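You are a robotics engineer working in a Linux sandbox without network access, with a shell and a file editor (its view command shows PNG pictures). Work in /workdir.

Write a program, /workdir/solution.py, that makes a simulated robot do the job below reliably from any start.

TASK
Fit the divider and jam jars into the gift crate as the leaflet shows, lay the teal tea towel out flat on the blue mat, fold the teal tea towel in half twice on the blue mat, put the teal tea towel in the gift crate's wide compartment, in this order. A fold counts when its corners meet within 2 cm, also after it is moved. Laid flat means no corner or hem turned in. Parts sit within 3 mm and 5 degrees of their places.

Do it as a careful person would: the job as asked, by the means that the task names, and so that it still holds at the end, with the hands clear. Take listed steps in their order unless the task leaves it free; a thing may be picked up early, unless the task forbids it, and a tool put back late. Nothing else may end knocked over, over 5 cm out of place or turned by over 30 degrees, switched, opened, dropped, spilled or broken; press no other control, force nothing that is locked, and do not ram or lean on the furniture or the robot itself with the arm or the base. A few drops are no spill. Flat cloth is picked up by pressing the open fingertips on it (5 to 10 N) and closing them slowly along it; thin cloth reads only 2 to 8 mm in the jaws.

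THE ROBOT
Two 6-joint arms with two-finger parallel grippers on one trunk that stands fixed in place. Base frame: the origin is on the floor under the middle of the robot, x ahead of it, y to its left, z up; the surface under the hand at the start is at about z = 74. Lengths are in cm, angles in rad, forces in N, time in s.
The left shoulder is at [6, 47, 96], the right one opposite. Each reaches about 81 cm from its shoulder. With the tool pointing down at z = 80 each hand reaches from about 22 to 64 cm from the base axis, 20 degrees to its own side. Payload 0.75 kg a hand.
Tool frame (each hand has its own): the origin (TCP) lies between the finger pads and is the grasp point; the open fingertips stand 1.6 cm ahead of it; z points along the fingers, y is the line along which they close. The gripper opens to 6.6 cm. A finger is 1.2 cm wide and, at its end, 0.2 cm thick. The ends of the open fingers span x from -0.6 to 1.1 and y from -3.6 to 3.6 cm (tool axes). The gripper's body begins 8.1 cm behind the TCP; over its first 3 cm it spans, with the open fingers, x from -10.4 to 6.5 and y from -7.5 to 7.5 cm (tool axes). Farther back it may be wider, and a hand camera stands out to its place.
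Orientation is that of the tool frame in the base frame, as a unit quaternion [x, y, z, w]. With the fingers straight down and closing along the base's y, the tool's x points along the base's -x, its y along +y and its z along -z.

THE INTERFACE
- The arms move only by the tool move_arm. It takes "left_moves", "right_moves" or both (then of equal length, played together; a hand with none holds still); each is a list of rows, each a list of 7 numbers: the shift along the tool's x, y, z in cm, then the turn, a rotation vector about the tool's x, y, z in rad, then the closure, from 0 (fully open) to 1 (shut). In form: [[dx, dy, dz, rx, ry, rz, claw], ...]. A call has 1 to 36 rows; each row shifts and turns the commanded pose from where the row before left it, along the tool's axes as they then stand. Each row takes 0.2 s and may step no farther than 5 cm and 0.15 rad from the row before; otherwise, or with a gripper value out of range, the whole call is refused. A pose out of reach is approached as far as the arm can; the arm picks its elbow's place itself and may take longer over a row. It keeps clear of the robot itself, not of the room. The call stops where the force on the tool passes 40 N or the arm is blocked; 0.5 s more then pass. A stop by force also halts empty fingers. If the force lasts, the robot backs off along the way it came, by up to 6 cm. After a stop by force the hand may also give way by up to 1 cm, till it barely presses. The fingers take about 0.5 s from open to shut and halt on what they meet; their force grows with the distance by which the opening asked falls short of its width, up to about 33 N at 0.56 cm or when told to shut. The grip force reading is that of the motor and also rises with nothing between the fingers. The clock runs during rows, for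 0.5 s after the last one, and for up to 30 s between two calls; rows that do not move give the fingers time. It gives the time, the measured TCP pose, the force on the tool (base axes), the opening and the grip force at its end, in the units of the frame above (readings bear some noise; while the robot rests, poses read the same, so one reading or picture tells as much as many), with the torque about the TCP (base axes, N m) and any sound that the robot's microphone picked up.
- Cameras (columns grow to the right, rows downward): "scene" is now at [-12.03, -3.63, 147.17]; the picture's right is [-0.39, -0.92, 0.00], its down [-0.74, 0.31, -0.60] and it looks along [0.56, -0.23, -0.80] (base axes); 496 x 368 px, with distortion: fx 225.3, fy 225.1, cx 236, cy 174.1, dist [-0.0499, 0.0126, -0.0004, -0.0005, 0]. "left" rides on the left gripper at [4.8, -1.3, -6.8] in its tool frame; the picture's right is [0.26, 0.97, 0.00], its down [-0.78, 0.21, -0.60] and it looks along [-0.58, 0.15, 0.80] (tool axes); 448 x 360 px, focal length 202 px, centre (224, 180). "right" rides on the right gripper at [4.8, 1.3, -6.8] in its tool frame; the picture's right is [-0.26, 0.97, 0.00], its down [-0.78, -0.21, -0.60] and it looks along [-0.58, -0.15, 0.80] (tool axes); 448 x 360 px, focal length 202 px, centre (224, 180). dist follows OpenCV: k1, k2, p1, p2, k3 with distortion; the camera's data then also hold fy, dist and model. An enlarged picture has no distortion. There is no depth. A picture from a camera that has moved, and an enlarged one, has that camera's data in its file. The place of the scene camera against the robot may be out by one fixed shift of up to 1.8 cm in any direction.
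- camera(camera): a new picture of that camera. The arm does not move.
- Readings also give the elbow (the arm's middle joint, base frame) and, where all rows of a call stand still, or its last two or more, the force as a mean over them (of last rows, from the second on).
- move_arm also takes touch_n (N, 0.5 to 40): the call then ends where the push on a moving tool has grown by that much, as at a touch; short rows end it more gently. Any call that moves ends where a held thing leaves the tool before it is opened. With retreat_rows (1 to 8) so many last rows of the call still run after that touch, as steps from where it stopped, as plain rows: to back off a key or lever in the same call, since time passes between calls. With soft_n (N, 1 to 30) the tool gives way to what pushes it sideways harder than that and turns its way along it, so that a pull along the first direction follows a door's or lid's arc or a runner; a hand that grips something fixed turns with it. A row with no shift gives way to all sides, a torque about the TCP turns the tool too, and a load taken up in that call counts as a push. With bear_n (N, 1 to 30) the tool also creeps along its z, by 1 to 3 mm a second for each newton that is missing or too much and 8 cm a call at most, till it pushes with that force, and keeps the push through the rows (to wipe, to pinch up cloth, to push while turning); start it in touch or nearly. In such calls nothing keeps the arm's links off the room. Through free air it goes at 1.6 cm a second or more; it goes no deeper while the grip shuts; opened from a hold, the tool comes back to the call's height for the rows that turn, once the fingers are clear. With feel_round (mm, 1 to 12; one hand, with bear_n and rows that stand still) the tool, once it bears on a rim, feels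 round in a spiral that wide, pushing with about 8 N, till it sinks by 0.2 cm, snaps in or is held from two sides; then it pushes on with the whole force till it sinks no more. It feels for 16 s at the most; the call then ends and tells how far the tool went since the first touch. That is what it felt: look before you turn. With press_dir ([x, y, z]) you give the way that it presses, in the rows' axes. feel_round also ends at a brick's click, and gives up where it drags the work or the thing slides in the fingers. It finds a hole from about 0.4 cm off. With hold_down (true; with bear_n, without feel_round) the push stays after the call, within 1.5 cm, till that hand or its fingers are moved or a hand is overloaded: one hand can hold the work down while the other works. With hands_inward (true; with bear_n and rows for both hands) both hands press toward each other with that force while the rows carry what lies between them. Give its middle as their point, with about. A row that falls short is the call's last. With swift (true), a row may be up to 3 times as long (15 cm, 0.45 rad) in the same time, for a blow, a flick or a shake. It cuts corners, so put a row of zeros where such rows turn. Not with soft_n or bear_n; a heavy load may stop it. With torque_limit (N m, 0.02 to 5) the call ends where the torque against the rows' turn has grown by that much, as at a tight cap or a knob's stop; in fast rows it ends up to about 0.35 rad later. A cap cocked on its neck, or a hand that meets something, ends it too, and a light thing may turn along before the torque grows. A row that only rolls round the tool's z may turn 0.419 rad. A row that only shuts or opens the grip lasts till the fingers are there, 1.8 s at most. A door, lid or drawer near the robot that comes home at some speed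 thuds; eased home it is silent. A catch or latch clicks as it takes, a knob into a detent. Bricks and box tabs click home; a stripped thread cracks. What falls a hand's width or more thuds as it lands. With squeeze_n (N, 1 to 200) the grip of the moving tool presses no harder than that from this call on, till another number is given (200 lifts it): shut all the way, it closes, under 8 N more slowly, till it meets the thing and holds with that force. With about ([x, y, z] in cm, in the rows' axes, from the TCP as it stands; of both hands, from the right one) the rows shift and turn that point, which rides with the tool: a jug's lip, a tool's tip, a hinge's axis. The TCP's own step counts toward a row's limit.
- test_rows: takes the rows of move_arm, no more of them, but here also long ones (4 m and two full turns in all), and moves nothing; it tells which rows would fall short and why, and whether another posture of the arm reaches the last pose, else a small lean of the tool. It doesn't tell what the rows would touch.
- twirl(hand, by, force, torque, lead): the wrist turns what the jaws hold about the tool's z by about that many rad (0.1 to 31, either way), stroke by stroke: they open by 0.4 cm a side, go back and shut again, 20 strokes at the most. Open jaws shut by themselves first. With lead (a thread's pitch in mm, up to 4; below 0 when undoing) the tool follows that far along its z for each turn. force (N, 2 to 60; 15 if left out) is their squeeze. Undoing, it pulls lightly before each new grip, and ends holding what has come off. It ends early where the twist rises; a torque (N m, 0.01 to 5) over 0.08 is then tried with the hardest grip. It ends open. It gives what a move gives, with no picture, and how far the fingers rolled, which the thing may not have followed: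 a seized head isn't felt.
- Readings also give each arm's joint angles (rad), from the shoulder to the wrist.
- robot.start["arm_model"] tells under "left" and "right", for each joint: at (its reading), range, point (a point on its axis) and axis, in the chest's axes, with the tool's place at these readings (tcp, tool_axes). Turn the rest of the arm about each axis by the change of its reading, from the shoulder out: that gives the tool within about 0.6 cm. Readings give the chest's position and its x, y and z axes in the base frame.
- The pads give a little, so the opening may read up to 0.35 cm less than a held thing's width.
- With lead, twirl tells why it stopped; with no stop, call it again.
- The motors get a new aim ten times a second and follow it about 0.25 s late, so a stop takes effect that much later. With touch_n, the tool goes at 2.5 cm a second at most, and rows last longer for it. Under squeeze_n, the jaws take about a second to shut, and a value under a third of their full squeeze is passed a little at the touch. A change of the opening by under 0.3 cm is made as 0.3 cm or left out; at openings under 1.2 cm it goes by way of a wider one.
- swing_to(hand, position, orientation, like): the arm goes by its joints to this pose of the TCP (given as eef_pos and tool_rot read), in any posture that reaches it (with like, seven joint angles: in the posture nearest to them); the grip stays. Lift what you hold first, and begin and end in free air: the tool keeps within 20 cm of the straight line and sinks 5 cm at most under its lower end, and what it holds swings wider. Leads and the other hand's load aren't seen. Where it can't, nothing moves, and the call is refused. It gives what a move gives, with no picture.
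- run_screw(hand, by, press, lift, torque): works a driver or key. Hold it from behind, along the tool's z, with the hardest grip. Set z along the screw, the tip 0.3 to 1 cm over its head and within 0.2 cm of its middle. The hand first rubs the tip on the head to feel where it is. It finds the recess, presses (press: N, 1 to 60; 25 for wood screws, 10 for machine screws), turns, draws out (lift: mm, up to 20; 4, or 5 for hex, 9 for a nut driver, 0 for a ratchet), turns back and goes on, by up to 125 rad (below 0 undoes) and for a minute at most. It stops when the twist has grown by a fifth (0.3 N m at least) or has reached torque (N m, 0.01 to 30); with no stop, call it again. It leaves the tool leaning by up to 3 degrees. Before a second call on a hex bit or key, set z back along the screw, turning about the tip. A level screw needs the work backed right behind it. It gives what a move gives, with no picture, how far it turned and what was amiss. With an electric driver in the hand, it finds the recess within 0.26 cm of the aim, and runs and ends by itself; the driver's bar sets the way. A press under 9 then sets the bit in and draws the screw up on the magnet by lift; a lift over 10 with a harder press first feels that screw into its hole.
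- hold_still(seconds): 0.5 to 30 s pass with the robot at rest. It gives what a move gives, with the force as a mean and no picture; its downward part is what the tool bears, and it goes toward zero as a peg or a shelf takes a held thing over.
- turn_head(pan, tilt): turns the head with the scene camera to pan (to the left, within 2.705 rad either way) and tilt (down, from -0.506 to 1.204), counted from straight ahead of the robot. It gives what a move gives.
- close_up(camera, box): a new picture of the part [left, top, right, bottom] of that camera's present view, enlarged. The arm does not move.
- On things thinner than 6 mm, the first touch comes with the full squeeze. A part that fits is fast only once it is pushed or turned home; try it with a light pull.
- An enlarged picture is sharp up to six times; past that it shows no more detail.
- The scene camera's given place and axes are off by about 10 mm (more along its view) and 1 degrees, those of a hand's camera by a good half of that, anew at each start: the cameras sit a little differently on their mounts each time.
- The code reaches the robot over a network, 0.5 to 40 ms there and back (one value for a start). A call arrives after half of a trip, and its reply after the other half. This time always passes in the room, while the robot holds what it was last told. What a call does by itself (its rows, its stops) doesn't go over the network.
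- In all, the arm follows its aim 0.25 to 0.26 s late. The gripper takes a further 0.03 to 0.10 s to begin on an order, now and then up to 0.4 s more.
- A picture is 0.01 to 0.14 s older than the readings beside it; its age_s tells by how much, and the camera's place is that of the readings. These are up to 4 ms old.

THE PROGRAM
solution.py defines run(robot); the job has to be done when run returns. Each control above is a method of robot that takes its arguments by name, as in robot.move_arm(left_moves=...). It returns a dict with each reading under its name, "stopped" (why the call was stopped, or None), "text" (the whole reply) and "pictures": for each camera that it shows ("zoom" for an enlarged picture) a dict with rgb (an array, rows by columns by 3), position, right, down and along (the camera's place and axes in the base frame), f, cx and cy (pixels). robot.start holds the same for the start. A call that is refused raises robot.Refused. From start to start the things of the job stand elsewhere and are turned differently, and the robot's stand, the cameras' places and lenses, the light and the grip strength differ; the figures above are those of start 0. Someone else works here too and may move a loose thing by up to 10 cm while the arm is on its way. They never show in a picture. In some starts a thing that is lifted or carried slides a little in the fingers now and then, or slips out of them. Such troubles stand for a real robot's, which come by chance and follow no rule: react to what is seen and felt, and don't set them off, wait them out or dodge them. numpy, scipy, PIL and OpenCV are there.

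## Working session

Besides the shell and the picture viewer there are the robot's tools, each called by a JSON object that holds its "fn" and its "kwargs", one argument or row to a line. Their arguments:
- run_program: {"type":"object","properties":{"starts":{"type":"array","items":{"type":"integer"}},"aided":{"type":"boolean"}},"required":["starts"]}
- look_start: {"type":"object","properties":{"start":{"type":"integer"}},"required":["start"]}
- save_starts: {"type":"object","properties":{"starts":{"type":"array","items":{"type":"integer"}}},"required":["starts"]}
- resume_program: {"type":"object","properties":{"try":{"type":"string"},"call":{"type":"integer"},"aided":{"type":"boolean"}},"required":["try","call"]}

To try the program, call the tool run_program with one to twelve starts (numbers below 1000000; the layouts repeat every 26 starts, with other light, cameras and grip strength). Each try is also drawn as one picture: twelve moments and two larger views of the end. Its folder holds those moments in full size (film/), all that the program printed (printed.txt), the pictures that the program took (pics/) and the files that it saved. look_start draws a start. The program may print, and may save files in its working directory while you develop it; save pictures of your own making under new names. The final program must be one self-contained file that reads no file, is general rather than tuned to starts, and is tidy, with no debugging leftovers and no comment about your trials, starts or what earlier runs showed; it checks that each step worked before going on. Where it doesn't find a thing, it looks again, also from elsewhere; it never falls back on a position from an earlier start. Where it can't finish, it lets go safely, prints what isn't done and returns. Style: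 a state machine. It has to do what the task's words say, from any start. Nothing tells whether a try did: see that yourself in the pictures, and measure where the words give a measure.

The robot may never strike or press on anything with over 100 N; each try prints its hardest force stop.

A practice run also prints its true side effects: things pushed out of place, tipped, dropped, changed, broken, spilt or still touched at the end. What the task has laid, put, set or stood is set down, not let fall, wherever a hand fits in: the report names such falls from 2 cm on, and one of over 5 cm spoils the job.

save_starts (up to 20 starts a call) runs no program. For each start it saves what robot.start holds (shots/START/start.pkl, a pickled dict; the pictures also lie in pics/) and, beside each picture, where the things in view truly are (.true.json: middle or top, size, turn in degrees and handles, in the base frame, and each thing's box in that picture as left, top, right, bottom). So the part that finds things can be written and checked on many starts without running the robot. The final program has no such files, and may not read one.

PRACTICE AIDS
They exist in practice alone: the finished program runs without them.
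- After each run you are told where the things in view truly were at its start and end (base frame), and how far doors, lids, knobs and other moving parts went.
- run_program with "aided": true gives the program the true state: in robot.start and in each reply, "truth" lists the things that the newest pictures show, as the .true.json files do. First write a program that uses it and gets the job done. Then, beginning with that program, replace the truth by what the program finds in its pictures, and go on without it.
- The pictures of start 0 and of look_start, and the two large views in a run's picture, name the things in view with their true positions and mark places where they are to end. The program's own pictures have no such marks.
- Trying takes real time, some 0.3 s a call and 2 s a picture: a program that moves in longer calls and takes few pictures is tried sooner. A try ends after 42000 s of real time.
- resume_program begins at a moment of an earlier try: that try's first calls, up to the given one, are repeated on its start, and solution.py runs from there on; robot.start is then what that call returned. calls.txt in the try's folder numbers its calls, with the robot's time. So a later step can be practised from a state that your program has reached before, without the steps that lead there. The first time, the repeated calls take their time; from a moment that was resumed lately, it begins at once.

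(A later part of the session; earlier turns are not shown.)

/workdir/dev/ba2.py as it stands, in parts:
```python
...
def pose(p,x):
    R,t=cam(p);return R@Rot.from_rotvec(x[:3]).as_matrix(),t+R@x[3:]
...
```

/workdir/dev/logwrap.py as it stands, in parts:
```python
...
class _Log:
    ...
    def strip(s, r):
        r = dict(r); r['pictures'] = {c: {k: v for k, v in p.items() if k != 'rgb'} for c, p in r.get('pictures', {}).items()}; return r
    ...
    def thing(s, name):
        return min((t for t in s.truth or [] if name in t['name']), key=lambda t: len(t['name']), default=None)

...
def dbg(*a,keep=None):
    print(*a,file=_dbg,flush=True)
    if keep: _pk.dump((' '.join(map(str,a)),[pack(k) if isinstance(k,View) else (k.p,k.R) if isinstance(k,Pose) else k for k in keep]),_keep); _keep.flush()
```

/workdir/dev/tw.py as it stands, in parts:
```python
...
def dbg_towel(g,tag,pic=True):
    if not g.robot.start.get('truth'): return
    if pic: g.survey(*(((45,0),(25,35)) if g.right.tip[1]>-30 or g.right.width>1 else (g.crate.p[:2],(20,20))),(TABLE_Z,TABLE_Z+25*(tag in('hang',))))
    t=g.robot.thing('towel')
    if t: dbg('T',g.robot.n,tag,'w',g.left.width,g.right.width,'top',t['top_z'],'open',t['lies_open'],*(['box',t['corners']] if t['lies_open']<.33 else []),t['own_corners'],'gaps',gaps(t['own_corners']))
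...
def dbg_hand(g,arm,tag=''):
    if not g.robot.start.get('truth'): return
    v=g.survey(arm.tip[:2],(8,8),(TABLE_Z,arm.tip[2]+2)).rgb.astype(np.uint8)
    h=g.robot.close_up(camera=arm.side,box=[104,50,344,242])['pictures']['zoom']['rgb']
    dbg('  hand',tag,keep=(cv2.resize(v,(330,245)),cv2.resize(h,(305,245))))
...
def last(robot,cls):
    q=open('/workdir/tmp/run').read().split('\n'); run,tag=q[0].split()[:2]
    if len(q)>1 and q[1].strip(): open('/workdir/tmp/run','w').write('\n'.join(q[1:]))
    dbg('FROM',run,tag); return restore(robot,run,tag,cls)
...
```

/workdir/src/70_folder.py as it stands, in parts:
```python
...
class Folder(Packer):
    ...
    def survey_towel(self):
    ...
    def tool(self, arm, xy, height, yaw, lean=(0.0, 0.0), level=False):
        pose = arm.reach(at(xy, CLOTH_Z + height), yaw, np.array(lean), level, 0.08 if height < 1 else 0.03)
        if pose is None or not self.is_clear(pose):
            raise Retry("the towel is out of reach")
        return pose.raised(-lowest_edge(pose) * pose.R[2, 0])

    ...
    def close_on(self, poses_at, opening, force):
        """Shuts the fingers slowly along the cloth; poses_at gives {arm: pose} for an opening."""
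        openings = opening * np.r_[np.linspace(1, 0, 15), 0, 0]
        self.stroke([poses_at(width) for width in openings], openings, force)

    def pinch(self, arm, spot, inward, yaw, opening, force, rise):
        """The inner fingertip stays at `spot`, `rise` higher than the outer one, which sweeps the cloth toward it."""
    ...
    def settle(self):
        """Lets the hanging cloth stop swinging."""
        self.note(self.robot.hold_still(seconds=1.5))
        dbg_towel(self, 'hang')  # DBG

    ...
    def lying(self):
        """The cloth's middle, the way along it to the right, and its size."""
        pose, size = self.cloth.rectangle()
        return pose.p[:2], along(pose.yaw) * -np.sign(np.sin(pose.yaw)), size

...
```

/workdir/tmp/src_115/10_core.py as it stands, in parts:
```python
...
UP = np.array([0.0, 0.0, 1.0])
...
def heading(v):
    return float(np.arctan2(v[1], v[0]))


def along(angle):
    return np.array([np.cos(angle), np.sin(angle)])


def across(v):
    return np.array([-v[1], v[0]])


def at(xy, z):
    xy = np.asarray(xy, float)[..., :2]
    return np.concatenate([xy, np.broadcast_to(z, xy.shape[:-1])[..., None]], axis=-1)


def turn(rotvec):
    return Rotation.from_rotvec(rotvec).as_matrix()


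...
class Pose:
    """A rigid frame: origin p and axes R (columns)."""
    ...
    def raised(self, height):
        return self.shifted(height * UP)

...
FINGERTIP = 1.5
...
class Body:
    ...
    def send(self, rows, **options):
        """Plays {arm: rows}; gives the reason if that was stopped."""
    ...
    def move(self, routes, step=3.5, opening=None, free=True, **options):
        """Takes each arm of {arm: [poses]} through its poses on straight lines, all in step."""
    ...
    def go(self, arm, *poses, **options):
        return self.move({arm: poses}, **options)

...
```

```bash
cd /workdir && cat dev/tw.py dev/logwrap.py dev/res.py dev/full.py dev/e57.py dev/e61.py dev/mk.sh dev/s.sh dev/tv.py dev/hv.py; ls runs | tail -20; df -h . | tail -1
```

```text
def truth_towel(g):
    t=g.robot.thing('towel'); return t and np.array(t['own_corners'])
def dbg_towel(g,tag,pic=True):
    if not g.robot.start.get('truth'): return
    if pic: g.survey(*(((45,0),(25,35)) if g.right.tip[1]>-30 or g.right.width>1 else (g.crate.p[:2],(20,20))),(TABLE_Z,TABLE_Z+25*(tag in('hang',))))
    t=g.robot.thing('towel')
    if t: dbg('T',g.robot.n,tag,'w',g.left.width,g.right.width,'top',t['top_z'],'open',t['lies_open'],*(['box',t['corners']] if t['lies_open']<.33 else []),t['own_corners'],'gaps',gaps(t['own_corners']))
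def gaps(c):
    return [g for g in (round(dist(c[i],c[j]),1) for i,j in((0,1),(2,3),(0,3),(1,2),(0,2),(1,3))) if g<15]
def dbg_cloth(g):
    C=g.cloth; P,size=C.rectangle()
    dbg('  rect',P.p[:2],round(P.yaw,2),size,'flaw %.2f'%C.flaw(P,size),keep=(C.top.astype(np.uint8),C.points[0,0],C.outline,truth_towel(g)))
def see2(g,tag):
    g.survey_towel(); dbg_towel(g,tag,False); snap(g,'see%d'%g.robot.n); dbg_cloth(g)
def boot(robot,cls):
    r=_Log(robot); g=cls(r); g.park(opening=6.6); g.aim_head(-0.05)
    for a in g.arms: g.calibrate(a); g.park(a)
    g.recentre(); g.survey_crate(); return g
def see(g,tag):
    C=g.survey_towel(); dbg_towel(g,tag,False); snap(g,'see%d'%g.robot.n); oc=truth_towel(g)
    P,size=C.rectangle(); Q,_=C.rectangle(TOWEL)
    dbg('  rect',P.p[:2],round(P.yaw,2),size,'flaw %.2f %.2f'%(C.flaw(P,size),C.flaw(Q,TOWEL)),keep=(C.top.astype(np.uint8),C.points[0,0],C.outline,oc)); dbg('  view',keep=(_last[0],g.mat,C.points[[0,-1],[0,-1]],oc))
    name=lambda c:'' if oc is None else '%d/%.1f'%(np.argmin(np.linalg.norm(oc[:,:2]-c.p,axis=1)),np.linalg.norm(oc[:,:2]-c.p,axis=1).min())
    pairs=g.corner_pairs()
    dbg('  pairs',[('%.2f'%s,name(a),name(b)) for s,a,b in pairs[:3]])
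    return pairs
def dbg_hand(g,arm,tag=''):
    if not g.robot.start.get('truth'): return
    v=g.survey(arm.tip[:2],(8,8),(TABLE_Z,arm.tip[2]+2)).rgb.astype(np.uint8)
    h=g.robot.close_up(camera=arm.side,box=[104,50,344,242])['pictures']['zoom']['rgb']
    dbg('  hand',tag,keep=(cv2.resize(v,(330,245)),cv2.resize(h,(305,245))))
def _plain(o):
    if isinstance(o,np.ndarray) or o is None or isinstance(o,(str,int,float,bool,np.generic)): return o
    if isinstance(o,(list,tuple)): return type(o)(map(_plain,o))
    if isinstance(o,dict): return {k:_plain(v) for k,v in o.items() if k!='pictures'}
    return ('@obj',type(o).__name__,{k:('@arm',v.side) if k=='arm' else _plain(v) for k,v in o.__dict__.items() if k not in('robot','arms')})
def _live(o,g=None):
    if isinstance(o,tuple) and o and isinstance(o[0],str) and o[0]=='@arm': return getattr(g,o[1])
    if isinstance(o,tuple) and o and isinstance(o[0],str) and o[0]=='@obj':
        c=globals()[o[1]]; x=c.__new__(c); x.__dict__.update({k:_live(v,g) for k,v in o[2].items()}); return x
    if isinstance(o,(list,tuple)): return type(o)(_live(v,g) for v in o)
    if isinstance(o,dict): return {k:_live(v,g) for k,v in o.items()}
    return o
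def snap(g,tag,*extra):
    c,g.cloth=g.cloth,None; _pk.dump((_plain(g),_plain(extra)),open(f'snap_{tag}.pkl','wb')); g.cloth=c; dbg('SNAP',tag,'call',g.robot.n)
def restore(robot,run,tag,cls):
    s,extra=_pk.load(open(f'/workdir/runs/{run}/snap_{tag}.pkl','rb')); g=_live(s); g.__class__=cls; g.robot=_Log(robot); g.arms=(g.left,g.right)
    g.robot.start=dict(g.robot.start,truth=g.robot.start.get('truth') or [1]); return (g,*_live(extra,g))
def variant():
    p='/workdir/tmp/variant'; n=int(open(p).read()); open(p,'w').write(str(n+1)); dbg('VARIANT',n); return n

_last=[None]; _sv=Rig.survey
def _survey(s,*a,**k):
    v=_sv(s,*a,**k); _last[0]=v; return v
Rig.survey=_survey

def dbg_crate(g):
    v=g.survey(g.crate.p[:2],(18,18),(TABLE_Z,TABLE_Z+7)); dbg_towel(g,'stowed',False)
    R=g.right; c=g.crate([WIDE_X,0,0]); g.go(R,R.reach(at(c[:2]-[8,0],TABLE_Z+22),0,(-.3,0)),opening=6.6); h=g.look(R)
    dbg('  hand','crate',keep=(cv2.resize(v.rgb.astype(np.uint8),(330,245)),cv2.resize(h.rgb.astype(np.uint8),(305,245)))); dbg('  crateviews',keep=(v,h,g.crate))
    t=g.robot.thing('towel')
    if t: dbg('T local',g.crate.inv()(np.array(t['own_corners']+t['corners'])).round(1).tolist())
def last(robot,cls):
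    q=open('/workdir/tmp/run').read().split('\n'); run,tag=q[0].split()[:2]
    if len(q)>1 and q[1].strip(): open('/workdir/tmp/run','w').write('\n'.join(q[1:]))
    dbg('FROM',run,tag); return restore(robot,run,tag,cls)
def dbg_state(g,state):
    dbg('STATE',state,g.robot.n); snap(g,'%d'%g.robot.n,state)
_st=Folder.survey_towel
def _survey_towel(g,*a,**k):
    C=_st(g,*a,**k); dbg_towel(g,'see',False); dbg_cloth(g); dbg('  edges',*[np.round(e,1) for e in C.edges()]); dbg('  view',keep=(_last[0],g.mat,C.points[[0,-1],[0,-1]],truth_towel(g))); return C
Folder.survey_towel=_survey_towel


import pickle as _pk, time as _tm
np.set_printoptions(precision=2, suppress=True, linewidth=170)
class _Log:
    def __init__(s, robot):
        s.r = robot; s.start = robot.start; s.Refused = robot.Refused; s.f = open('log.pkl', 'wb'); s.n = 0
        s.truth = robot.start.get('truth')
        _pk.dump(('start', {}, s.strip(robot.start), 0), s.f)
    def strip(s, r):
        r = dict(r); r['pictures'] = {c: {k: v for k, v in p.items() if k != 'rgb'} for c, p in r.get('pictures', {}).items()}; return r
    def __getattr__(s, name):
        def f(**k):
            t = _tm.time(); s.n += 1; r = getattr(s.r, name)(**k); s.truth = r.get('truth')
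            _pk.dump((name, k, s.strip(r), _tm.time() - t), s.f); s.f.flush(); return r
        return f
    def thing(s, name):
        return min((t for t in s.truth or [] if name in t['name']), key=lambda t: len(t['name']), default=None)

def pack(v): return dict(rgb=v.rgb.astype(np.uint8),f=v.f,cx=v.centre[0],cy=v.centre[1],position=v.pose.p,right=v.pose.R[:,0],down=v.pose.R[:,1],along=v.pose.R[:,2],clear=v.clear>0)
_dbg=open('dbg.txt','w'); _keep=open('keep.pkl','wb')
def dbg(*a,keep=None):
    print(*a,file=_dbg,flush=True)
    if keep: _pk.dump((' '.join(map(str,a)),[pack(k) if isinstance(k,View) else (k.p,k.R) if isinstance(k,Pose) else k for k in keep]),_keep); _keep.flush()
def run(robot):
    g,g.first_state=last(robot,Job); g.work()
def run(robot):
    Job(_Log(robot)).work()
def run(robot):
    g=boot(robot,Folder)
    try:
        _,a,b=see(g,'look')[0]; x=np.clip(a.p[0]+1,31,37); goal=np.array([x,np.sqrt(54.5**2-(x-6)**2)-47])
        g.slide_corner(g.left,a,goal)
        pairs=see(g,'look'); _,a,b=min(pairs[:3],key=lambda p:dist(p[1].p,goal)>3)
        plan=g.lay_plan(a,b,g.free_place(),1); dbg('place',g.free_place(),plan and np.array([p[0].cost for p in plan]))
        if not plan: raise Retry('no plan')
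        g.lay_out(plan)
        see2(g,'flat'); g.fold_lengthwise()
        see2(g,'strip')
    except Retry as e: print('RETRY',e); dbg('RETRY',e)
def run(robot):
    a=eval(open('/workdir/tmp/run').readline().split(None,2)[2]); g,_=last(robot,Job); dbg('ARGS',a)
    g.survey_towel(); g.stow(*a); g.park(); dbg_crate(g)
#!/bin/bash
# mk.sh eN [extra files]
cd /workdir; e=$1; shift; cat src/[0-9]*.py dev/logwrap.py "$@" dev/$e.py > solution.py
#!/bin/bash
# s.sh RUNPREFIX pattern
for d in /workdir/runs/$1*; do echo == ${d##*/}; grep -E "${2:-pinch|STOP|RETRY|^T|place|rect}" $d/dbg.txt | sed -E 's/np.float64//g; s/, 74\.[0-2]\]/]/g; s/, /,/g; s/box \[\[[^ ]*\]\] //' | cut -c1-${3:-140}; done
"""tv.py RUNPREFIX [cols] [scale]: plan views kept by see()"""
exec(open('/workdir/dev/rp.py').read())
ims=[]
for run in sorted(glob.glob('/workdir/runs/%s_*'%sys.argv[1]),key=lambda r:int(r.split('start')[1].split('_')[0])):
    for tag,k in kept(run):
        if 'rect' not in tag: continue
        top,p0,out,oc=k; px=lambda p:((np.array(p)[...,:2]-p0)/.15)[...,::-1]
        im=dots(top,px(out),(255,0,0),0)
        if oc is not None:
            for c,col in zip(oc,((255,0,0),(255,255,0),(0,255,0),(255,0,255))): im=dots(im,px(c),col,2)
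        im=np.ascontiguousarray(im[::-1,::-1]); cv2.putText(im,run.split('start')[1],(3,14),0,.5,(0,0,0),2); ims.append(im)
if len(sys.argv)>4: ims=eval('ims[%s]'%sys.argv[4])
sheet(ims,int(sys.argv[2]) if len(sys.argv)>2 else 4,float(sys.argv[3]) if len(sys.argv)>3 else .8)
"""hv.py RUNPREFIX [cols] [scale] [slice]: pictures kept by dbg_hand"""
exec(open('/workdir/dev/rp.py').read())
ims=[]
for run in sorted(glob.glob('/workdir/runs/%s*'%sys.argv[1])):
    row=[]
    for tag,k in kept(run):
        if 'hand' not in tag: continue
        im=np.ascontiguousarray(np.hstack(k)); cv2.putText(im,run.split('start')[1]+' %d'%len(row)+tag[6:],(3,14),0,.5,(0,0,255),2); row.append(im)
    ims+=eval('row[%s]'%sys.argv[4]) if len(sys.argv)>4 else row
sheet(ims,int(sys.argv[2]) if len(sys.argv)>2 else 3,float(sys.argv[3]) if len(sys.argv)>3 else .7)
110_start16
110_start2
110_start5
110_start6
110_start7
111_start12
112_start6
113_start9
114_start12
114_start2
114_start6
114_start9
115_start10
115_start16
115_start6
115_start9
116_start6
117_start16
118_start16
119_start16
/dev/vda        252G  4.1G   78G   5% /
```

```bash
cd /workdir && bash dev/s.sh 115_start16 'STATE|RETRY|^T|edges|pinch' 260 | tail -32; python3 dev/hv.py 115_start16 2 1.0 -6:
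```

```text
STATE spread 192
T 195 see w 1.53 5.31 top 78.9 open 0.5 [[54.9,9.8],[63.1,24.5],[22.5,20.8],[33.8,1.3]] gaps []
  edges [22.3  9.9] [40.5 34.9] 8.9
pinch right 0.25 [1.26 0.34 0.13] lean 0.16
pinch left 0.22 [-0.27 -0.65  0.19] lean 0.26
T 210 hang w 0.22 0.25 top 106.6 open 0.07 [[23.8,21.2,103.5],[23.7,20.3,76.7],[22.7,-24.2,76.6],[24.3,-24.7,103.6]] gaps []
T 212 laid w 0.22 0.25 top 76.4 open 0.9 [[54.2,21.0],[24.0,20.4],[24.9,-24.6],[54.4,-24.8]] gaps []
STATE spread 223
T 226 see w 6.0 5.96 top 74.6 open 0.99 [[59.8,20.6],[26.4,20.5],[26.9,-24.7],[60.1,-24.9]] gaps []
  edges [33.  33.2] [45.4 44.9] 0.6
STATE first_fold 226
pinch left 0.28 [0.16 0.05 0.19] lean 0.00
pinch right 0.28 [0.12 0.07 0.04] lean 0.00
T 238 hang w 0.28 0.28 top 93.2 open 0.1 [[25.6,21.1,76.4],[25.4,20.8,76.6],[24.4,-24.5,76.4],[25.1,-24.8,76.1]] gaps [0.4,0.8]
T 240 down w 0.26 0.28 top 76.8 open 0.5 [[30.6,20.7],[30.5,20.6],[31.1,-24.7,74.3],[31.0,-25.0]] gaps [0.2,0.4]
T 245 see w 2.48 2.45 top 75.6 open 0.5 [[30.6,20.7],[30.6,20.6,74.3],[31.1,-24.7,74.3],[31.0,-25.0]] gaps [0.2,0.4]
  edges [16.9 16.9] [46.  45.7] 0.4
STATE second_fold 245
pinch left 0.6 [-0.09  0.02  0.45] lean 0.07
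T 253 dragged w 0.3 2.45 top 76.2 open 0.51 [[30.9,40.1],[30.9,39.4,76.2],[29.5,-5.4,74.3],[29.4,-5.8]] gaps [2.2,0.5]
T 255 rolled w 0.24 2.45 top 79.7 open 0.27 [[30.6,-2.1,78.4],[30.2,-2.4,78.3],[29.5,-5.0,74.3],[29.4,-5.3]] gaps [0.5,0.4,5.5,4.8,5.1,5.2]
T 257 rolled w 0.24 2.45 top 79.7 open 0.27 [[30.5,-3.0,78.3],[30.1,-3.2,78.3],[29.5,-5.0,74.3],[29.4,-5.3]] gaps [0.4,0.4,4.9,4.4,4.6,4.7]
T 259 down w 0.25 2.45 top 76.4 open 0.27 [[31.0,-4.7,75.5],[30.8,-5.0,75.4],[29.5,-5.0,74.3],[29.4,-5.3]] gaps [0.4,0.4,2.2,1.7,1.9,1.9]
T 266 see w 2.51 2.45 top 75.8 open 0.26 [[30.4,-4.7,74.6],[30.2,-5.1,74.5],[29.4,-4.7,74.3],[29.2,-5.0]] gaps [0.5,0.4,1.3,0.9,1.0,1.1]
  edges [17.3 17. ] [21.5 22.4] 0.5
STATE put_away 266
pinch right 0.79 [0.57 0.4  0.5 ] lean 0.10
T 273 held w 2.51 0.41 top 78.2 open 0.25 [[30.6,-2.0,78.2],[30.5,-3.4,77.6],[30.3,-3.7,75.5],[30.7,-4.1,74.8]] gaps [1.5,0.9,4.0,2.1,3.2,2.9]
T 277 hang w 2.51 0.39 top 107.4 open 0.08 [[30.2,-52.7,107.4],[30.4,-52.8,107.3],[30.7,-53.6,105.2],[30.6,-53.8,104.9]] gaps [0.2,0.4,2.8,2.3,2.4,2.6]
T 279 down w 2.51 0.41 top 78.6 open 0.24 [[53.3,-55.5,78.6],[54.5,-55.6,78.2],[53.8,-56.4,76.5],[53.9,-56.6,76.2]] gaps [1.3,0.4,2.7,2.0,2.3,2.3]
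T 285 stowed w 2.51 2.54 top 76.7 open 0.26 [[55.8,-56.3,74.8],[55.7,-56.5,74.7],[54.0,-56.9,74.9],[54.0,-57.0,74.7]] gaps [0.2,0.2,1.9,1.8,1.9,1.8]
T local [[10.6,11.8,0.8],[10.8,11.8,0.7],[11.4,10.1,0.9],[11.5,10.1,0.7],[-3.3,-11.7,2.6],[13.1,-10.4,0.7],[10.8,11.8,0.7],[-5.4,10.1,0.8]]
```

View /workdir/tmp/m.png

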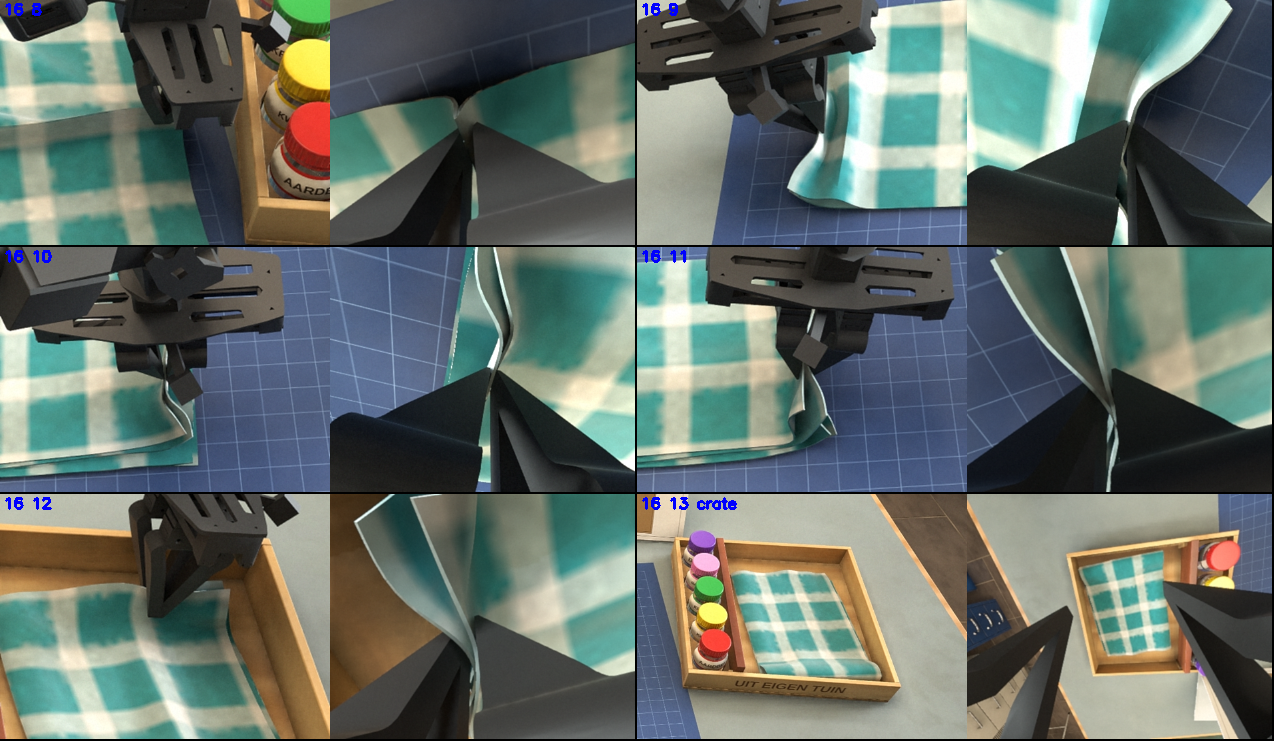

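View /workdir/runs/115_start16/film.png

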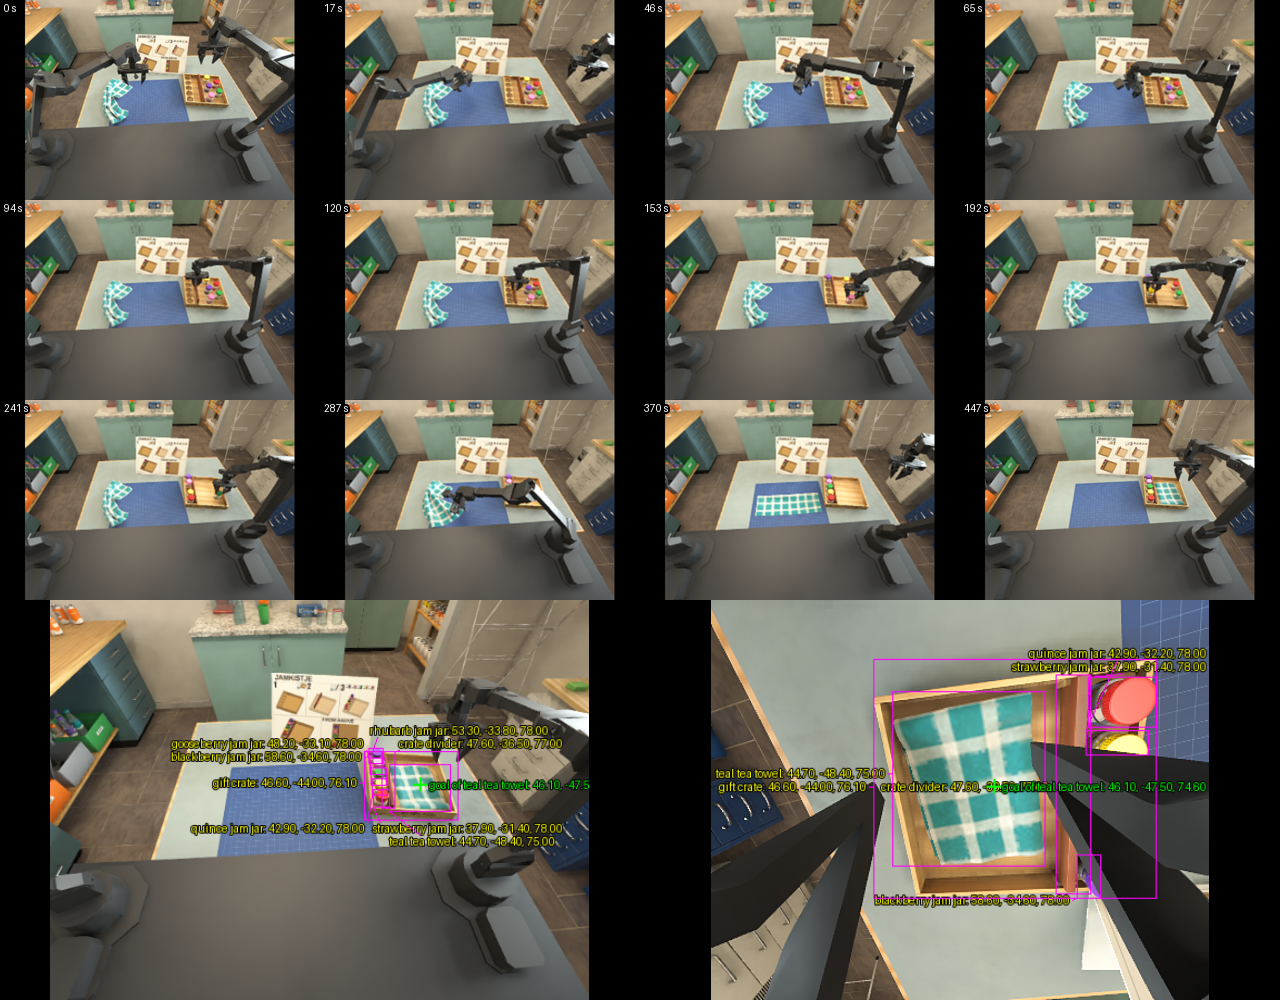

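```bash
cd /workdir && cat > dev/e62.py <<'E'
def run(robot):
    kind,lip,rise,force,opening=a=eval(open('/workdir/tmp/run').readline().split(None,2)[2]); g,_=last(robot,Job); dbg('ARGS',a)
    g.survey_towel(); arm=g.right
    middle,way,size=g.lying(); inset=6.0
    if kind=='crease': way=-way; inset=8.3
    yaw=heading(across(way))+(np.pi if kind=='crease' else 0)
    spot=middle+way*(size[0]/2-lip)-along(yaw)*(size[1]/2-inset)
    if kind=='crease': arm=g.left
    if kind=='pleat': p={arm:g.tool(arm,spot,0,yaw,level=True)}; g.close_on(lambda w:p,opening,force)
    else: g.pinch(arm,spot,-way,yaw,opening,force,rise)
    dbg_towel(g,'held')
    g.move({arm:[g.tool(arm,spot-back*way,height,yaw) for back,height in ((0,4),(3,12),(10,22),(10,28))]},step=1.5); g.settle()
    for l in open('dbg.txt'):
        if l.startswith(('T','pinch')): print(re.sub(r'box \[\[.*?\]\] ','',l).strip()[:170])
E
bash dev/mk.sh e62 dev/tw.py; cat > tmp/run <<'E'
115_start16 266 ('pleat',4,0,10,5.5)
115_start16 266 ('edge',4.5,0.3,8,6.2)
115_start16 266 ('edge',3,0.3,8,5)
115_start16 266 ('crease',2.5,0.5,5,4.5)
E
```

```text
(no output)
```

{"fn": "resume_program", "kwargs": {
  "try": "115_start16",
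  "call": 266,
  "aided": true
}}

```text
start 16: the program ran to its end; ended at 422 s after 13 calls; force stops 0; side effects: jc towel is still touched; picture: runs/120_start16/film.png
truly, at the start (base frame, cm): crate divider middle [47.0, -41.7, 77.0], turned -99.0 degrees; strawberry jam jar middle [49.7, -54.1, 78.0], turned -99.0 degrees; quince jam jar middle [54.9, -48.3, 78.0], turned -99.0 degrees; gooseberry jam jar middle [40.8, -52.7, 78.0], turned -99.0 degrees; rhubarb jam jar middle [37.5, -45.7, 78.0], turned -99.0 degrees; blackberry jam jar middle [46.2, -47.0, 78.0], turned -99.0 degrees; teal tea towel middle [42.2, 23.7, 75.5], its own corners [[54.1, 9.9, 74.1], [63.2, 24.4, 74.1], [23.0, 20.7, 74.1], [32.5, 12.0, 74.1]], 37% lying open; blue mat top [40.0, -2.0, 74.0], turned -90.0 degrees; gift crate's wide compartment top [46.1, -47.7, 74.6], turned -99.0 degrees; gift crate middle [46.6, -44.2, 76.1], turned -99.0 degrees
truly, at the end (base frame, cm): crate divider middle [47.6, -36.5, 77.0], turned -98.0 degrees; strawberry jam jar middle [37.9, -31.4, 78.0], turned -98.0 degrees; quince jam jar middle [42.9, -32.2, 78.0], turned -99.0 degrees; gooseberry jam jar middle [48.2, -33.1, 78.0], turned -99.0 degrees; rhubarb jam jar middle [53.3, -33.8, 78.0], turned -98.0 degrees; blackberry jam jar middle [58.6, -34.6, 78.0], turned -98.0 degrees; teal tea towel middle [37.0, 6.7, 81.3], its own corners [[31.8, 6.8, 102.2], [41.8, 2.3, 75.6], [29.3, -3.3, 74.3], [29.3, -3.6, 74.1]], 18% lying open; blue mat top [40.0, -2.0, 74.0], turned -90.0 degrees
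T 3 see w 2.51 2.45 top 75.8 open 0.26 [[30.4, -4.7, 74.6], [30.2, -5.1, 74.5], [29.4, -4.7, 74.3], [29.2, -5.0, 74.1]] gaps [0.5, 0.4, 1.3, 0.9, 1.0, 1.1]
pinch right 0.2 [0.52 0.71 0.38] lean 0.00
T 10 held w 2.51 0.2 top 78.9 open 0.25 [[31.5, -1.5, 78.2], [30.1, -3.4, 74.6], [29.3, -3.2, 74.3], [29.3, -3.5, 74.1]] gaps [4.3, 0.4, 5.1, 0.9, 4.8, 0.9]
T 13 hang w 2.51 0.2 top 103.8 open 0.18 [[31.8, 6.8, 102.2], [41.8, 2.2, 75.6], [29.3, -3.3, 74.3], [29.3, -3.6, 74.1]] gaps [0.4, 13.7, 13.9]
```

{"fn": "resume_program", "kwargs": {
  "try": "115_start16",
  "call": 266,
  "aided": true
}}

```text
start 16: the program ran to its end; ended at 421 s after 13 calls; force stops 0; side effects: jc towel is still touched; picture: runs/121_start16/film.png
truly, at the start (base frame, cm): crate divider middle [47.0, -41.7, 77.0], turned -99.0 degrees; strawberry jam jar middle [49.7, -54.1, 78.0], turned -99.0 degrees; quince jam jar middle [54.9, -48.3, 78.0], turned -99.0 degrees; gooseberry jam jar middle [40.8, -52.7, 78.0], turned -99.0 degrees; rhubarb jam jar middle [37.5, -45.7, 78.0], turned -99.0 degrees; blackberry jam jar middle [46.2, -47.0, 78.0], turned -99.0 degrees; teal tea towel middle [42.2, 23.7, 75.5], its own corners [[54.1, 9.9, 74.1], [63.2, 24.4, 74.1], [23.0, 20.7, 74.1], [32.5, 12.0, 74.1]], 37% lying open; blue mat top [40.0, -2.0, 74.0], turned -90.0 degrees; gift crate's wide compartment top [46.1, -47.7, 74.6], turned -99.0 degrees; gift crate middle [46.6, -44.2, 76.1], turned -99.0 degrees
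truly, at the end (base frame, cm): crate divider middle [47.6, -36.5, 77.0], turned -98.0 degrees; strawberry jam jar middle [37.9, -31.4, 78.0], turned -98.0 degrees; quince jam jar middle [42.9, -32.2, 78.0], turned -99.0 degrees; gooseberry jam jar middle [48.2, -33.1, 78.0], turned -99.0 degrees; rhubarb jam jar middle [53.3, -33.8, 78.0], turned -98.0 degrees; blackberry jam jar middle [58.6, -34.6, 78.0], turned -98.0 degrees; teal tea towel middle [36.2, 9.9, 94.8], its own corners [[33.8, 7.3, 105.8], [32.6, 6.9, 104.6], [31.7, 6.8, 103.7], [32.0, 6.9, 102.3]], 8% lying open; blue mat top [40.0, -2.0, 74.0], turned -90.0 degrees
T 3 see w 2.51 2.45 top 75.8 open 0.26 [[30.4, -4.7, 74.6], [30.2, -5.1, 74.5], [29.4, -4.7, 74.3], [29.2, -5.0, 74.1]] gaps [0.5, 0.4, 1.3, 0.9, 1.0, 1.1]
pinch right 0.46 [ 0.78 -0.04  0.21] lean 0.05
T 10 held w 2.51 0.44 top 79.6 open 0.23 [[34.5, -1.6, 79.6], [33.1, -2.2, 78.7], [32.1, -2.4, 78.2], [31.3, -2.3, 76.2]] gaps [1.8, 2.2, 4.7, 1.1, 2.9, 3.1]
T 13 hang w 2.51 0.43 top 105.8 open 0.08 [[33.8, 7.3, 105.8], [32.6, 6.9, 104.6], [31.7, 6.8, 103.7], [32.0, 6.9, 102.3]] gaps [1.7, 1.4, 4.0, 1.3, 3.0, 2.4]
```

{"fn": "resume_program", "kwargs": {
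  "try": "115_start16",
  "call": 266,
  "aided": true
}}

```text
start 16: the program ran to its end; ended at 421 s after 13 calls; force stops 0; side effects: jc towel is still touched; picture: runs/122_start16/film.png
truly, at the start (base frame, cm): crate divider middle [47.0, -41.7, 77.0], turned -99.0 degrees; strawberry jam jar middle [49.7, -54.1, 78.0], turned -99.0 degrees; quince jam jar middle [54.9, -48.3, 78.0], turned -99.0 degrees; gooseberry jam jar middle [40.8, -52.7, 78.0], turned -99.0 degrees; rhubarb jam jar middle [37.5, -45.7, 78.0], turned -99.0 degrees; blackberry jam jar middle [46.2, -47.0, 78.0], turned -99.0 degrees; teal tea towel middle [42.2, 23.7, 75.5], its own corners [[54.1, 9.9, 74.1], [63.2, 24.4, 74.1], [23.0, 20.7, 74.1], [32.5, 12.0, 74.1]], 37% lying open; blue mat top [40.0, -2.0, 74.0], turned -90.0 degrees; gift crate's wide compartment top [46.1, -47.7, 74.6], turned -99.0 degrees; gift crate middle [46.6, -44.2, 76.1], turned -99.0 degrees
truly, at the end (base frame, cm): crate divider middle [47.6, -36.5, 77.0], turned -98.0 degrees; strawberry jam jar middle [37.9, -31.4, 78.0], turned -98.0 degrees; quince jam jar middle [42.9, -32.2, 78.0], turned -99.0 degrees; gooseberry jam jar middle [48.2, -33.1, 78.0], turned -99.0 degrees; rhubarb jam jar middle [53.3, -33.8, 78.0], turned -98.0 degrees; blackberry jam jar middle [58.6, -34.6, 78.0], turned -98.0 degrees; teal tea towel middle [36.8, 8.7, 92.9], its own corners [[30.3, 6.8, 104.0], [30.4, 6.7, 103.6], [31.0, 6.5, 102.5], [29.5, 7.2, 100.9]], 9% lying open; blue mat top [40.0, -2.0, 74.0], turned -90.0 degrees
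T 3 see w 2.51 2.45 top 75.8 open 0.26 [[30.4, -4.7, 74.6], [30.2, -5.1, 74.5], [29.4, -4.7, 74.3], [29.2, -5.0, 74.1]] gaps [0.5, 0.4, 1.3, 0.9, 1.0, 1.1]
pinch right 0.69 [1.03 0.46 0.46] lean 0.06
T 10 held w 2.51 0.42 top 78.8 open 0.25 [[31.3, -1.9, 78.8], [31.1, -2.0, 78.3], [31.1, -2.5, 77.3], [30.4, -4.4, 75.0]] gaps [0.5, 3.1, 4.6, 1.1, 1.6, 4.1]
T 13 hang w 2.51 0.37 top 104.8 open 0.09 [[30.3, 6.8, 104.0], [30.4, 6.7, 103.6], [31.0, 6.5, 102.5], [29.5, 7.2, 100.9]] gaps [0.4, 2.3, 3.2, 1.3, 1.7, 2.9]
```

{"fn": "resume_program", "kwargs": {
  "try": "115_start16",
  "call": 266,
  "aided": true
}}

```text
start 16: the program ran to its end; ended at 421 s after 13 calls; force stops 0; side effects: jc towel is still touched; picture: runs/123_start16/film.png
truly, at the start (base frame, cm): crate divider middle [47.0, -41.7, 77.0], turned -99.0 degrees; strawberry jam jar middle [49.7, -54.1, 78.0], turned -99.0 degrees; quince jam jar middle [54.9, -48.3, 78.0], turned -99.0 degrees; gooseberry jam jar middle [40.8, -52.7, 78.0], turned -99.0 degrees; rhubarb jam jar middle [37.5, -45.7, 78.0], turned -99.0 degrees; blackberry jam jar middle [46.2, -47.0, 78.0], turned -99.0 degrees; teal tea towel middle [42.2, 23.7, 75.5], its own corners [[54.1, 9.9, 74.1], [63.2, 24.4, 74.1], [23.0, 20.7, 74.1], [32.5, 12.0, 74.1]], 37% lying open; blue mat top [40.0, -2.0, 74.0], turned -90.0 degrees; gift crate's wide compartment top [46.1, -47.7, 74.6], turned -99.0 degrees; gift crate middle [46.6, -44.2, 76.1], turned -99.0 degrees
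truly, at the end (base frame, cm): crate divider middle [47.6, -36.5, 77.0], turned -98.0 degrees; strawberry jam jar middle [37.9, -31.4, 78.0], turned -98.0 degrees; quince jam jar middle [42.9, -32.2, 78.0], turned -99.0 degrees; gooseberry jam jar middle [48.2, -33.1, 78.0], turned -99.0 degrees; rhubarb jam jar middle [53.3, -33.8, 78.0], turned -98.0 degrees; blackberry jam jar middle [58.6, -34.6, 78.0], turned -98.0 degrees; teal tea towel middle [38.1, 5.1, 91.1], its own corners [[32.8, 5.3, 82.2], [34.5, 3.7, 78.7], [33.8, 4.9, 78.7], [34.2, 5.7, 78.4]], 8% lying open; blue mat top [40.0, -2.0, 74.0], turned -90.0 degrees; gift crate's wide compartment top [46.1, -47.5, 74.6], turned -98.0 degrees; gift crate middle [46.6, -44.0, 76.1], turned -98.0 degrees
T 3 see w 2.51 2.45 top 75.8 open 0.26 [[30.4, -4.7, 74.6], [30.2, -5.1, 74.5], [29.4, -4.7, 74.3], [29.2, -5.0, 74.1]] gaps [0.5, 0.4, 1.3, 0.9, 1.0, 1.1]
pinch left 0.72 [ 0.68 -0.42  0.41] lean 0.11
T 10 held w 0.31 2.45 top 77.3 open 0.26 [[29.9, -4.3, 74.6], [30.2, -5.8, 74.5], [29.3, -5.5, 74.3], [29.2, -5.8, 74.1]] gaps [1.5, 0.4, 1.7, 1.0, 1.4, 1.1]
T 13 hang w 0.3 2.45 top 103.9 open 0.08 [[32.8, 5.3, 82.2], [34.5, 3.7, 78.7], [33.8, 4.9, 78.7], [34.2, 5.7, 78.4]] gaps [4.2, 0.9, 4.1, 1.4, 3.7, 2.0]
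```

```bash
cd /workdir && cat > dev/e63.py <<'E'
def run(robot):
    lip,rise,force,opening,inset=a=eval(open('/workdir/tmp/run').readline().split(None,2)[2]); g,_=last(robot,Job); dbg('ARGS',a)
    g.survey_towel(); arm=g.right
    middle,way,size=g.lying(); yaw=heading(across(way)); inward=-way
    spot=middle+way*(size[0]/2-lip)-along(yaw)*(size[1]/2-inset)
    meeting = g.tool(arm, spot, 0, yaw, level=True)
    def P(width):
        roll = np.arcsin(rise / max(width, 1.5, 5 * rise))
        R = turn(np.cross(at(inward, 0), UP) * roll) @ meeting.R
        return Pose(meeting(FINGERTIP * UP) + at(-inward, np.sin(roll)) * width / 2 - FINGERTIP * R[:, 2], R)
    first=P(opening)
    g.go(arm,first.raised(9),first.raised(3),opening=opening); g.go(arm,first.raised(.9),step=1.0)
    c0=arm.command; lead=first.R.T@c0.R
    ws=np.r_[[opening]*8,opening*np.linspace(1,0,15)[1:],0,0]
    for part in (ws[:8],ws[8:13],ws[13:15],ws[15:17],ws[17:19],ws[19:]):
        rows=arm.rows([Pose(c0.p+P(w).p-first.p,P(w).R@lead) for w in part],map(claw_for,part))
        g.send({arm:rows},bear_n=force,press_dir=(arm.command.R.T@-UP).tolist(),hold_down=True)
        dbg_hand(g,arm); t=g.robot.thing('towel')
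        tips=[arm.pose([0,s*arm.width/2,1.6]) for s in(-1,1)]
        print(arm.width,*np.round(tips,1),arm.force,str(t['own_corners']).replace(' ',''))
E
bash dev/mk.sh e63 dev/tw.py; cat > tmp/run <<'E'
115_start16 266 (3,0.3,8,5,2.0)
E
```

```text
(no output)
```

{"fn": "resume_program", "kwargs": {
  "try": "115_start16",
  "call": 266,
  "aided": true
}}

```text
start 16: the program ran to its end; ended at 417 s after 23 calls; force stops 0; side effects: jc towel is still touched; picture: runs/124_start16/film.png
truly, at the start (base frame, cm): crate divider middle [47.0, -41.7, 77.0], turned -99.0 degrees; strawberry jam jar middle [49.7, -54.1, 78.0], turned -99.0 degrees; quince jam jar middle [54.9, -48.3, 78.0], turned -99.0 degrees; gooseberry jam jar middle [40.8, -52.7, 78.0], turned -99.0 degrees; rhubarb jam jar middle [37.5, -45.7, 78.0], turned -99.0 degrees; blackberry jam jar middle [46.2, -47.0, 78.0], turned -99.0 degrees; teal tea towel middle [42.2, 23.7, 75.5], its own corners [[54.1, 9.9, 74.1], [63.2, 24.4, 74.1], [23.0, 20.7, 74.1], [32.5, 12.0, 74.1]], 37% lying open; blue mat top [40.0, -2.0, 74.0], turned -90.0 degrees; gift crate's wide compartment top [46.1, -47.7, 74.6], turned -99.0 degrees; gift crate middle [46.6, -44.2, 76.1], turned -99.0 degrees
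truly, at the end (base frame, cm): crate divider middle [47.6, -36.5, 77.0], turned -98.0 degrees; strawberry jam jar middle [37.9, -31.4, 78.0], turned -98.0 degrees; quince jam jar middle [42.9, -32.2, 78.0], turned -99.0 degrees; rhubarb jam jar middle [53.3, -33.8, 78.0], turned -98.0 degrees; blackberry jam jar middle [58.6, -34.6, 78.0], turned -98.0 degrees; teal tea towel middle [38.2, 6.7, 74.4], its own corners [[31.0, -2.4, 75.7], [31.2, -2.1, 74.7], [30.3, -2.3, 74.2], [30.2, -2.5, 74.1]], 26% lying open; gift crate middle [46.6, -44.0, 76.1], turned -98.0 degrees
4.92 [30.7 -6.9 74. ] [30.8 -2.  74.4] [ -7.6 -11.7  13.9] [[30.6,-4.4,74.5],[30.4,-4.7,74.3],[29.6,-4.4,74.2],[29.5,-4.7,74.1]]
3.18 [30.8 -5.2 74. ] [30.8 -2.  74.4] [ -8.3 -12.2  14.3] [[30.6,-4.4,74.5],[30.5,-4.7,74.3],[29.7,-4.4,74.2],[29.5,-4.7,74.1]]
2.5 [30.9 -4.1 74. ] [31.  -1.6 74.4] [ 1.9  2.7 10.7] [[30.8,-3.9,74.7],[30.8,-4.0,74.3],[29.9,-3.7,74.2],[29.8,-3.9,74.1]]
1.95 [31.1 -3.4 74. ] [31.2 -1.5 74.4] [ 0.1  1.3 12.3] [[30.9,-3.2,75.5],[31.0,-3.3,74.2],[30.1,-3.1,74.1],[30.0,-3.3,74.0]]
1.36 [31.3 -2.7 74. ] [31.3 -1.4 74.3] [ 0.9  1.1 13. ] [[30.9,-2.9,75.2],[31.1,-2.6,74.2],[30.2,-2.6,74.1],[30.1,-2.8,74.0]]
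0.78 [31.4 -2.2 74.4] [31.4 -1.4 74.6] [ 0.5 -2.6 14. ] [[31.0,-2.4,75.7],[31.2,-2.1,74.7],[30.3,-2.3,74.2],[30.2,-2.5,74.1]]
```

```bash
cd /workdir && python3 dev/hv.py 124_start16 2 1.0
```

```text
(no output)
```

View /workdir/tmp/m.png

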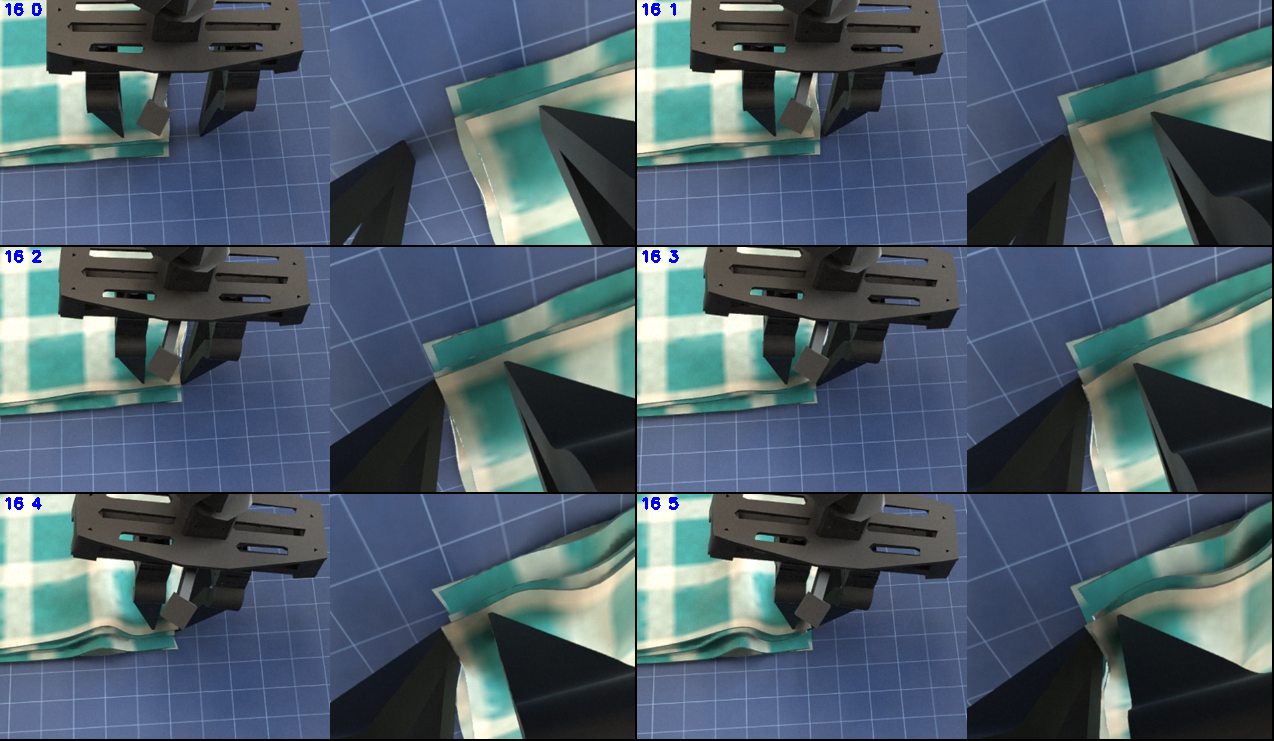

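```bash
cd /workdir && bash dev/mk.sh e63 dev/tw.py; cat > tmp/run <<'E'
115_start16 266 (3,0.1,8,5,4.0)
115_start16 266 (3,-0.05,8,5,4.0)
E
```

```text
(no output)
```

{"fn": "resume_program", "kwargs": {
  "try": "115_start16",
  "call": 266,
  "aided": true
}}

```text
start 16: the program ran to its end; ended at 418 s after 23 calls; force stops 0; side effects: jc towel is still touched; picture: runs/125_start16/film.png
truly, at the start (base frame, cm): crate divider middle [47.0, -41.7, 77.0], turned -99.0 degrees; strawberry jam jar middle [49.7, -54.1, 78.0], turned -99.0 degrees; quince jam jar middle [54.9, -48.3, 78.0], turned -99.0 degrees; gooseberry jam jar middle [40.8, -52.7, 78.0], turned -99.0 degrees; rhubarb jam jar middle [37.5, -45.7, 78.0], turned -99.0 degrees; blackberry jam jar middle [46.2, -47.0, 78.0], turned -99.0 degrees; teal tea towel middle [42.2, 23.7, 75.5], its own corners [[54.1, 9.9, 74.1], [63.2, 24.4, 74.1], [23.0, 20.7, 74.1], [32.5, 12.0, 74.1]], 37% lying open; blue mat top [40.0, -2.0, 74.0], turned -90.0 degrees; gift crate's wide compartment top [46.1, -47.7, 74.6], turned -99.0 degrees; gift crate middle [46.6, -44.2, 76.1], turned -99.0 degrees
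truly, at the end (base frame, cm): crate divider middle [47.6, -36.5, 77.0], turned -98.0 degrees; strawberry jam jar middle [37.9, -31.4, 78.0], turned -98.0 degrees; quince jam jar middle [42.9, -32.2, 78.0], turned -99.0 degrees; rhubarb jam jar middle [53.3, -33.8, 78.0], turned -98.0 degrees; blackberry jam jar middle [58.6, -34.6, 78.0], turned -98.0 degrees; teal tea towel middle [38.5, 6.8, 74.4], its own corners [[31.9, -0.6, 76.2], [31.3, -2.6, 75.7], [31.3, -2.5, 74.3], [31.2, -3.1, 74.1]], 26% lying open; gift crate middle [46.6, -44.0, 76.1], turned -98.0 degrees; jam gift leaflet middle [78.0, -14.6, 87.3], turned -99.0 degrees
4.91 [32.8 -7.  74.2] [32.9 -2.1 74.4] [ -7.6 -11.1  13.7] [[30.6,-4.5,74.6],[30.4,-4.8,74.4],[29.6,-4.4,74.3],[29.4,-4.8,74.1]]
3.2 [33.  -5.3 74.2] [33.1 -2.1 74.3] [-10.1 -14.6  13. ] [[30.9,-4.4,74.6],[30.7,-4.8,74.4],[29.8,-4.4,74.3],[29.7,-4.7,74.1]]
2.48 [33.2 -4.6 74.2] [33.2 -2.1 74.3] [ -9.3 -16.6  12.9] [[31.0,-4.4,74.6],[30.9,-4.6,74.4],[30.0,-4.3,74.3],[29.9,-4.6,74.1]]
1.91 [33.3 -4.  74.2] [33.3 -2.1 74.4] [-4.4 -7.  13.3] [[32.0,-3.5,76.6],[31.1,-4.3,74.4],[30.2,-4.1,74.3],[30.2,-4.3,74.1]]
1.07 [33.4 -3.2 74.3] [33.4 -2.2 74.4] [3.4 6.  3.4] [[32.0,-2.2,76.8],[30.8,-3.5,75.4],[30.6,-4.2,74.3],[30.6,-4.3,74.1]]
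0.37 [33.7 -1.9 74.4] [33.8 -1.5 74.4] [ -8.  -13.8  12.9] [[31.9,-0.6,76.2],[31.3,-2.6,75.7],[31.3,-2.5,74.3],[31.2,-3.1,74.1]]
```

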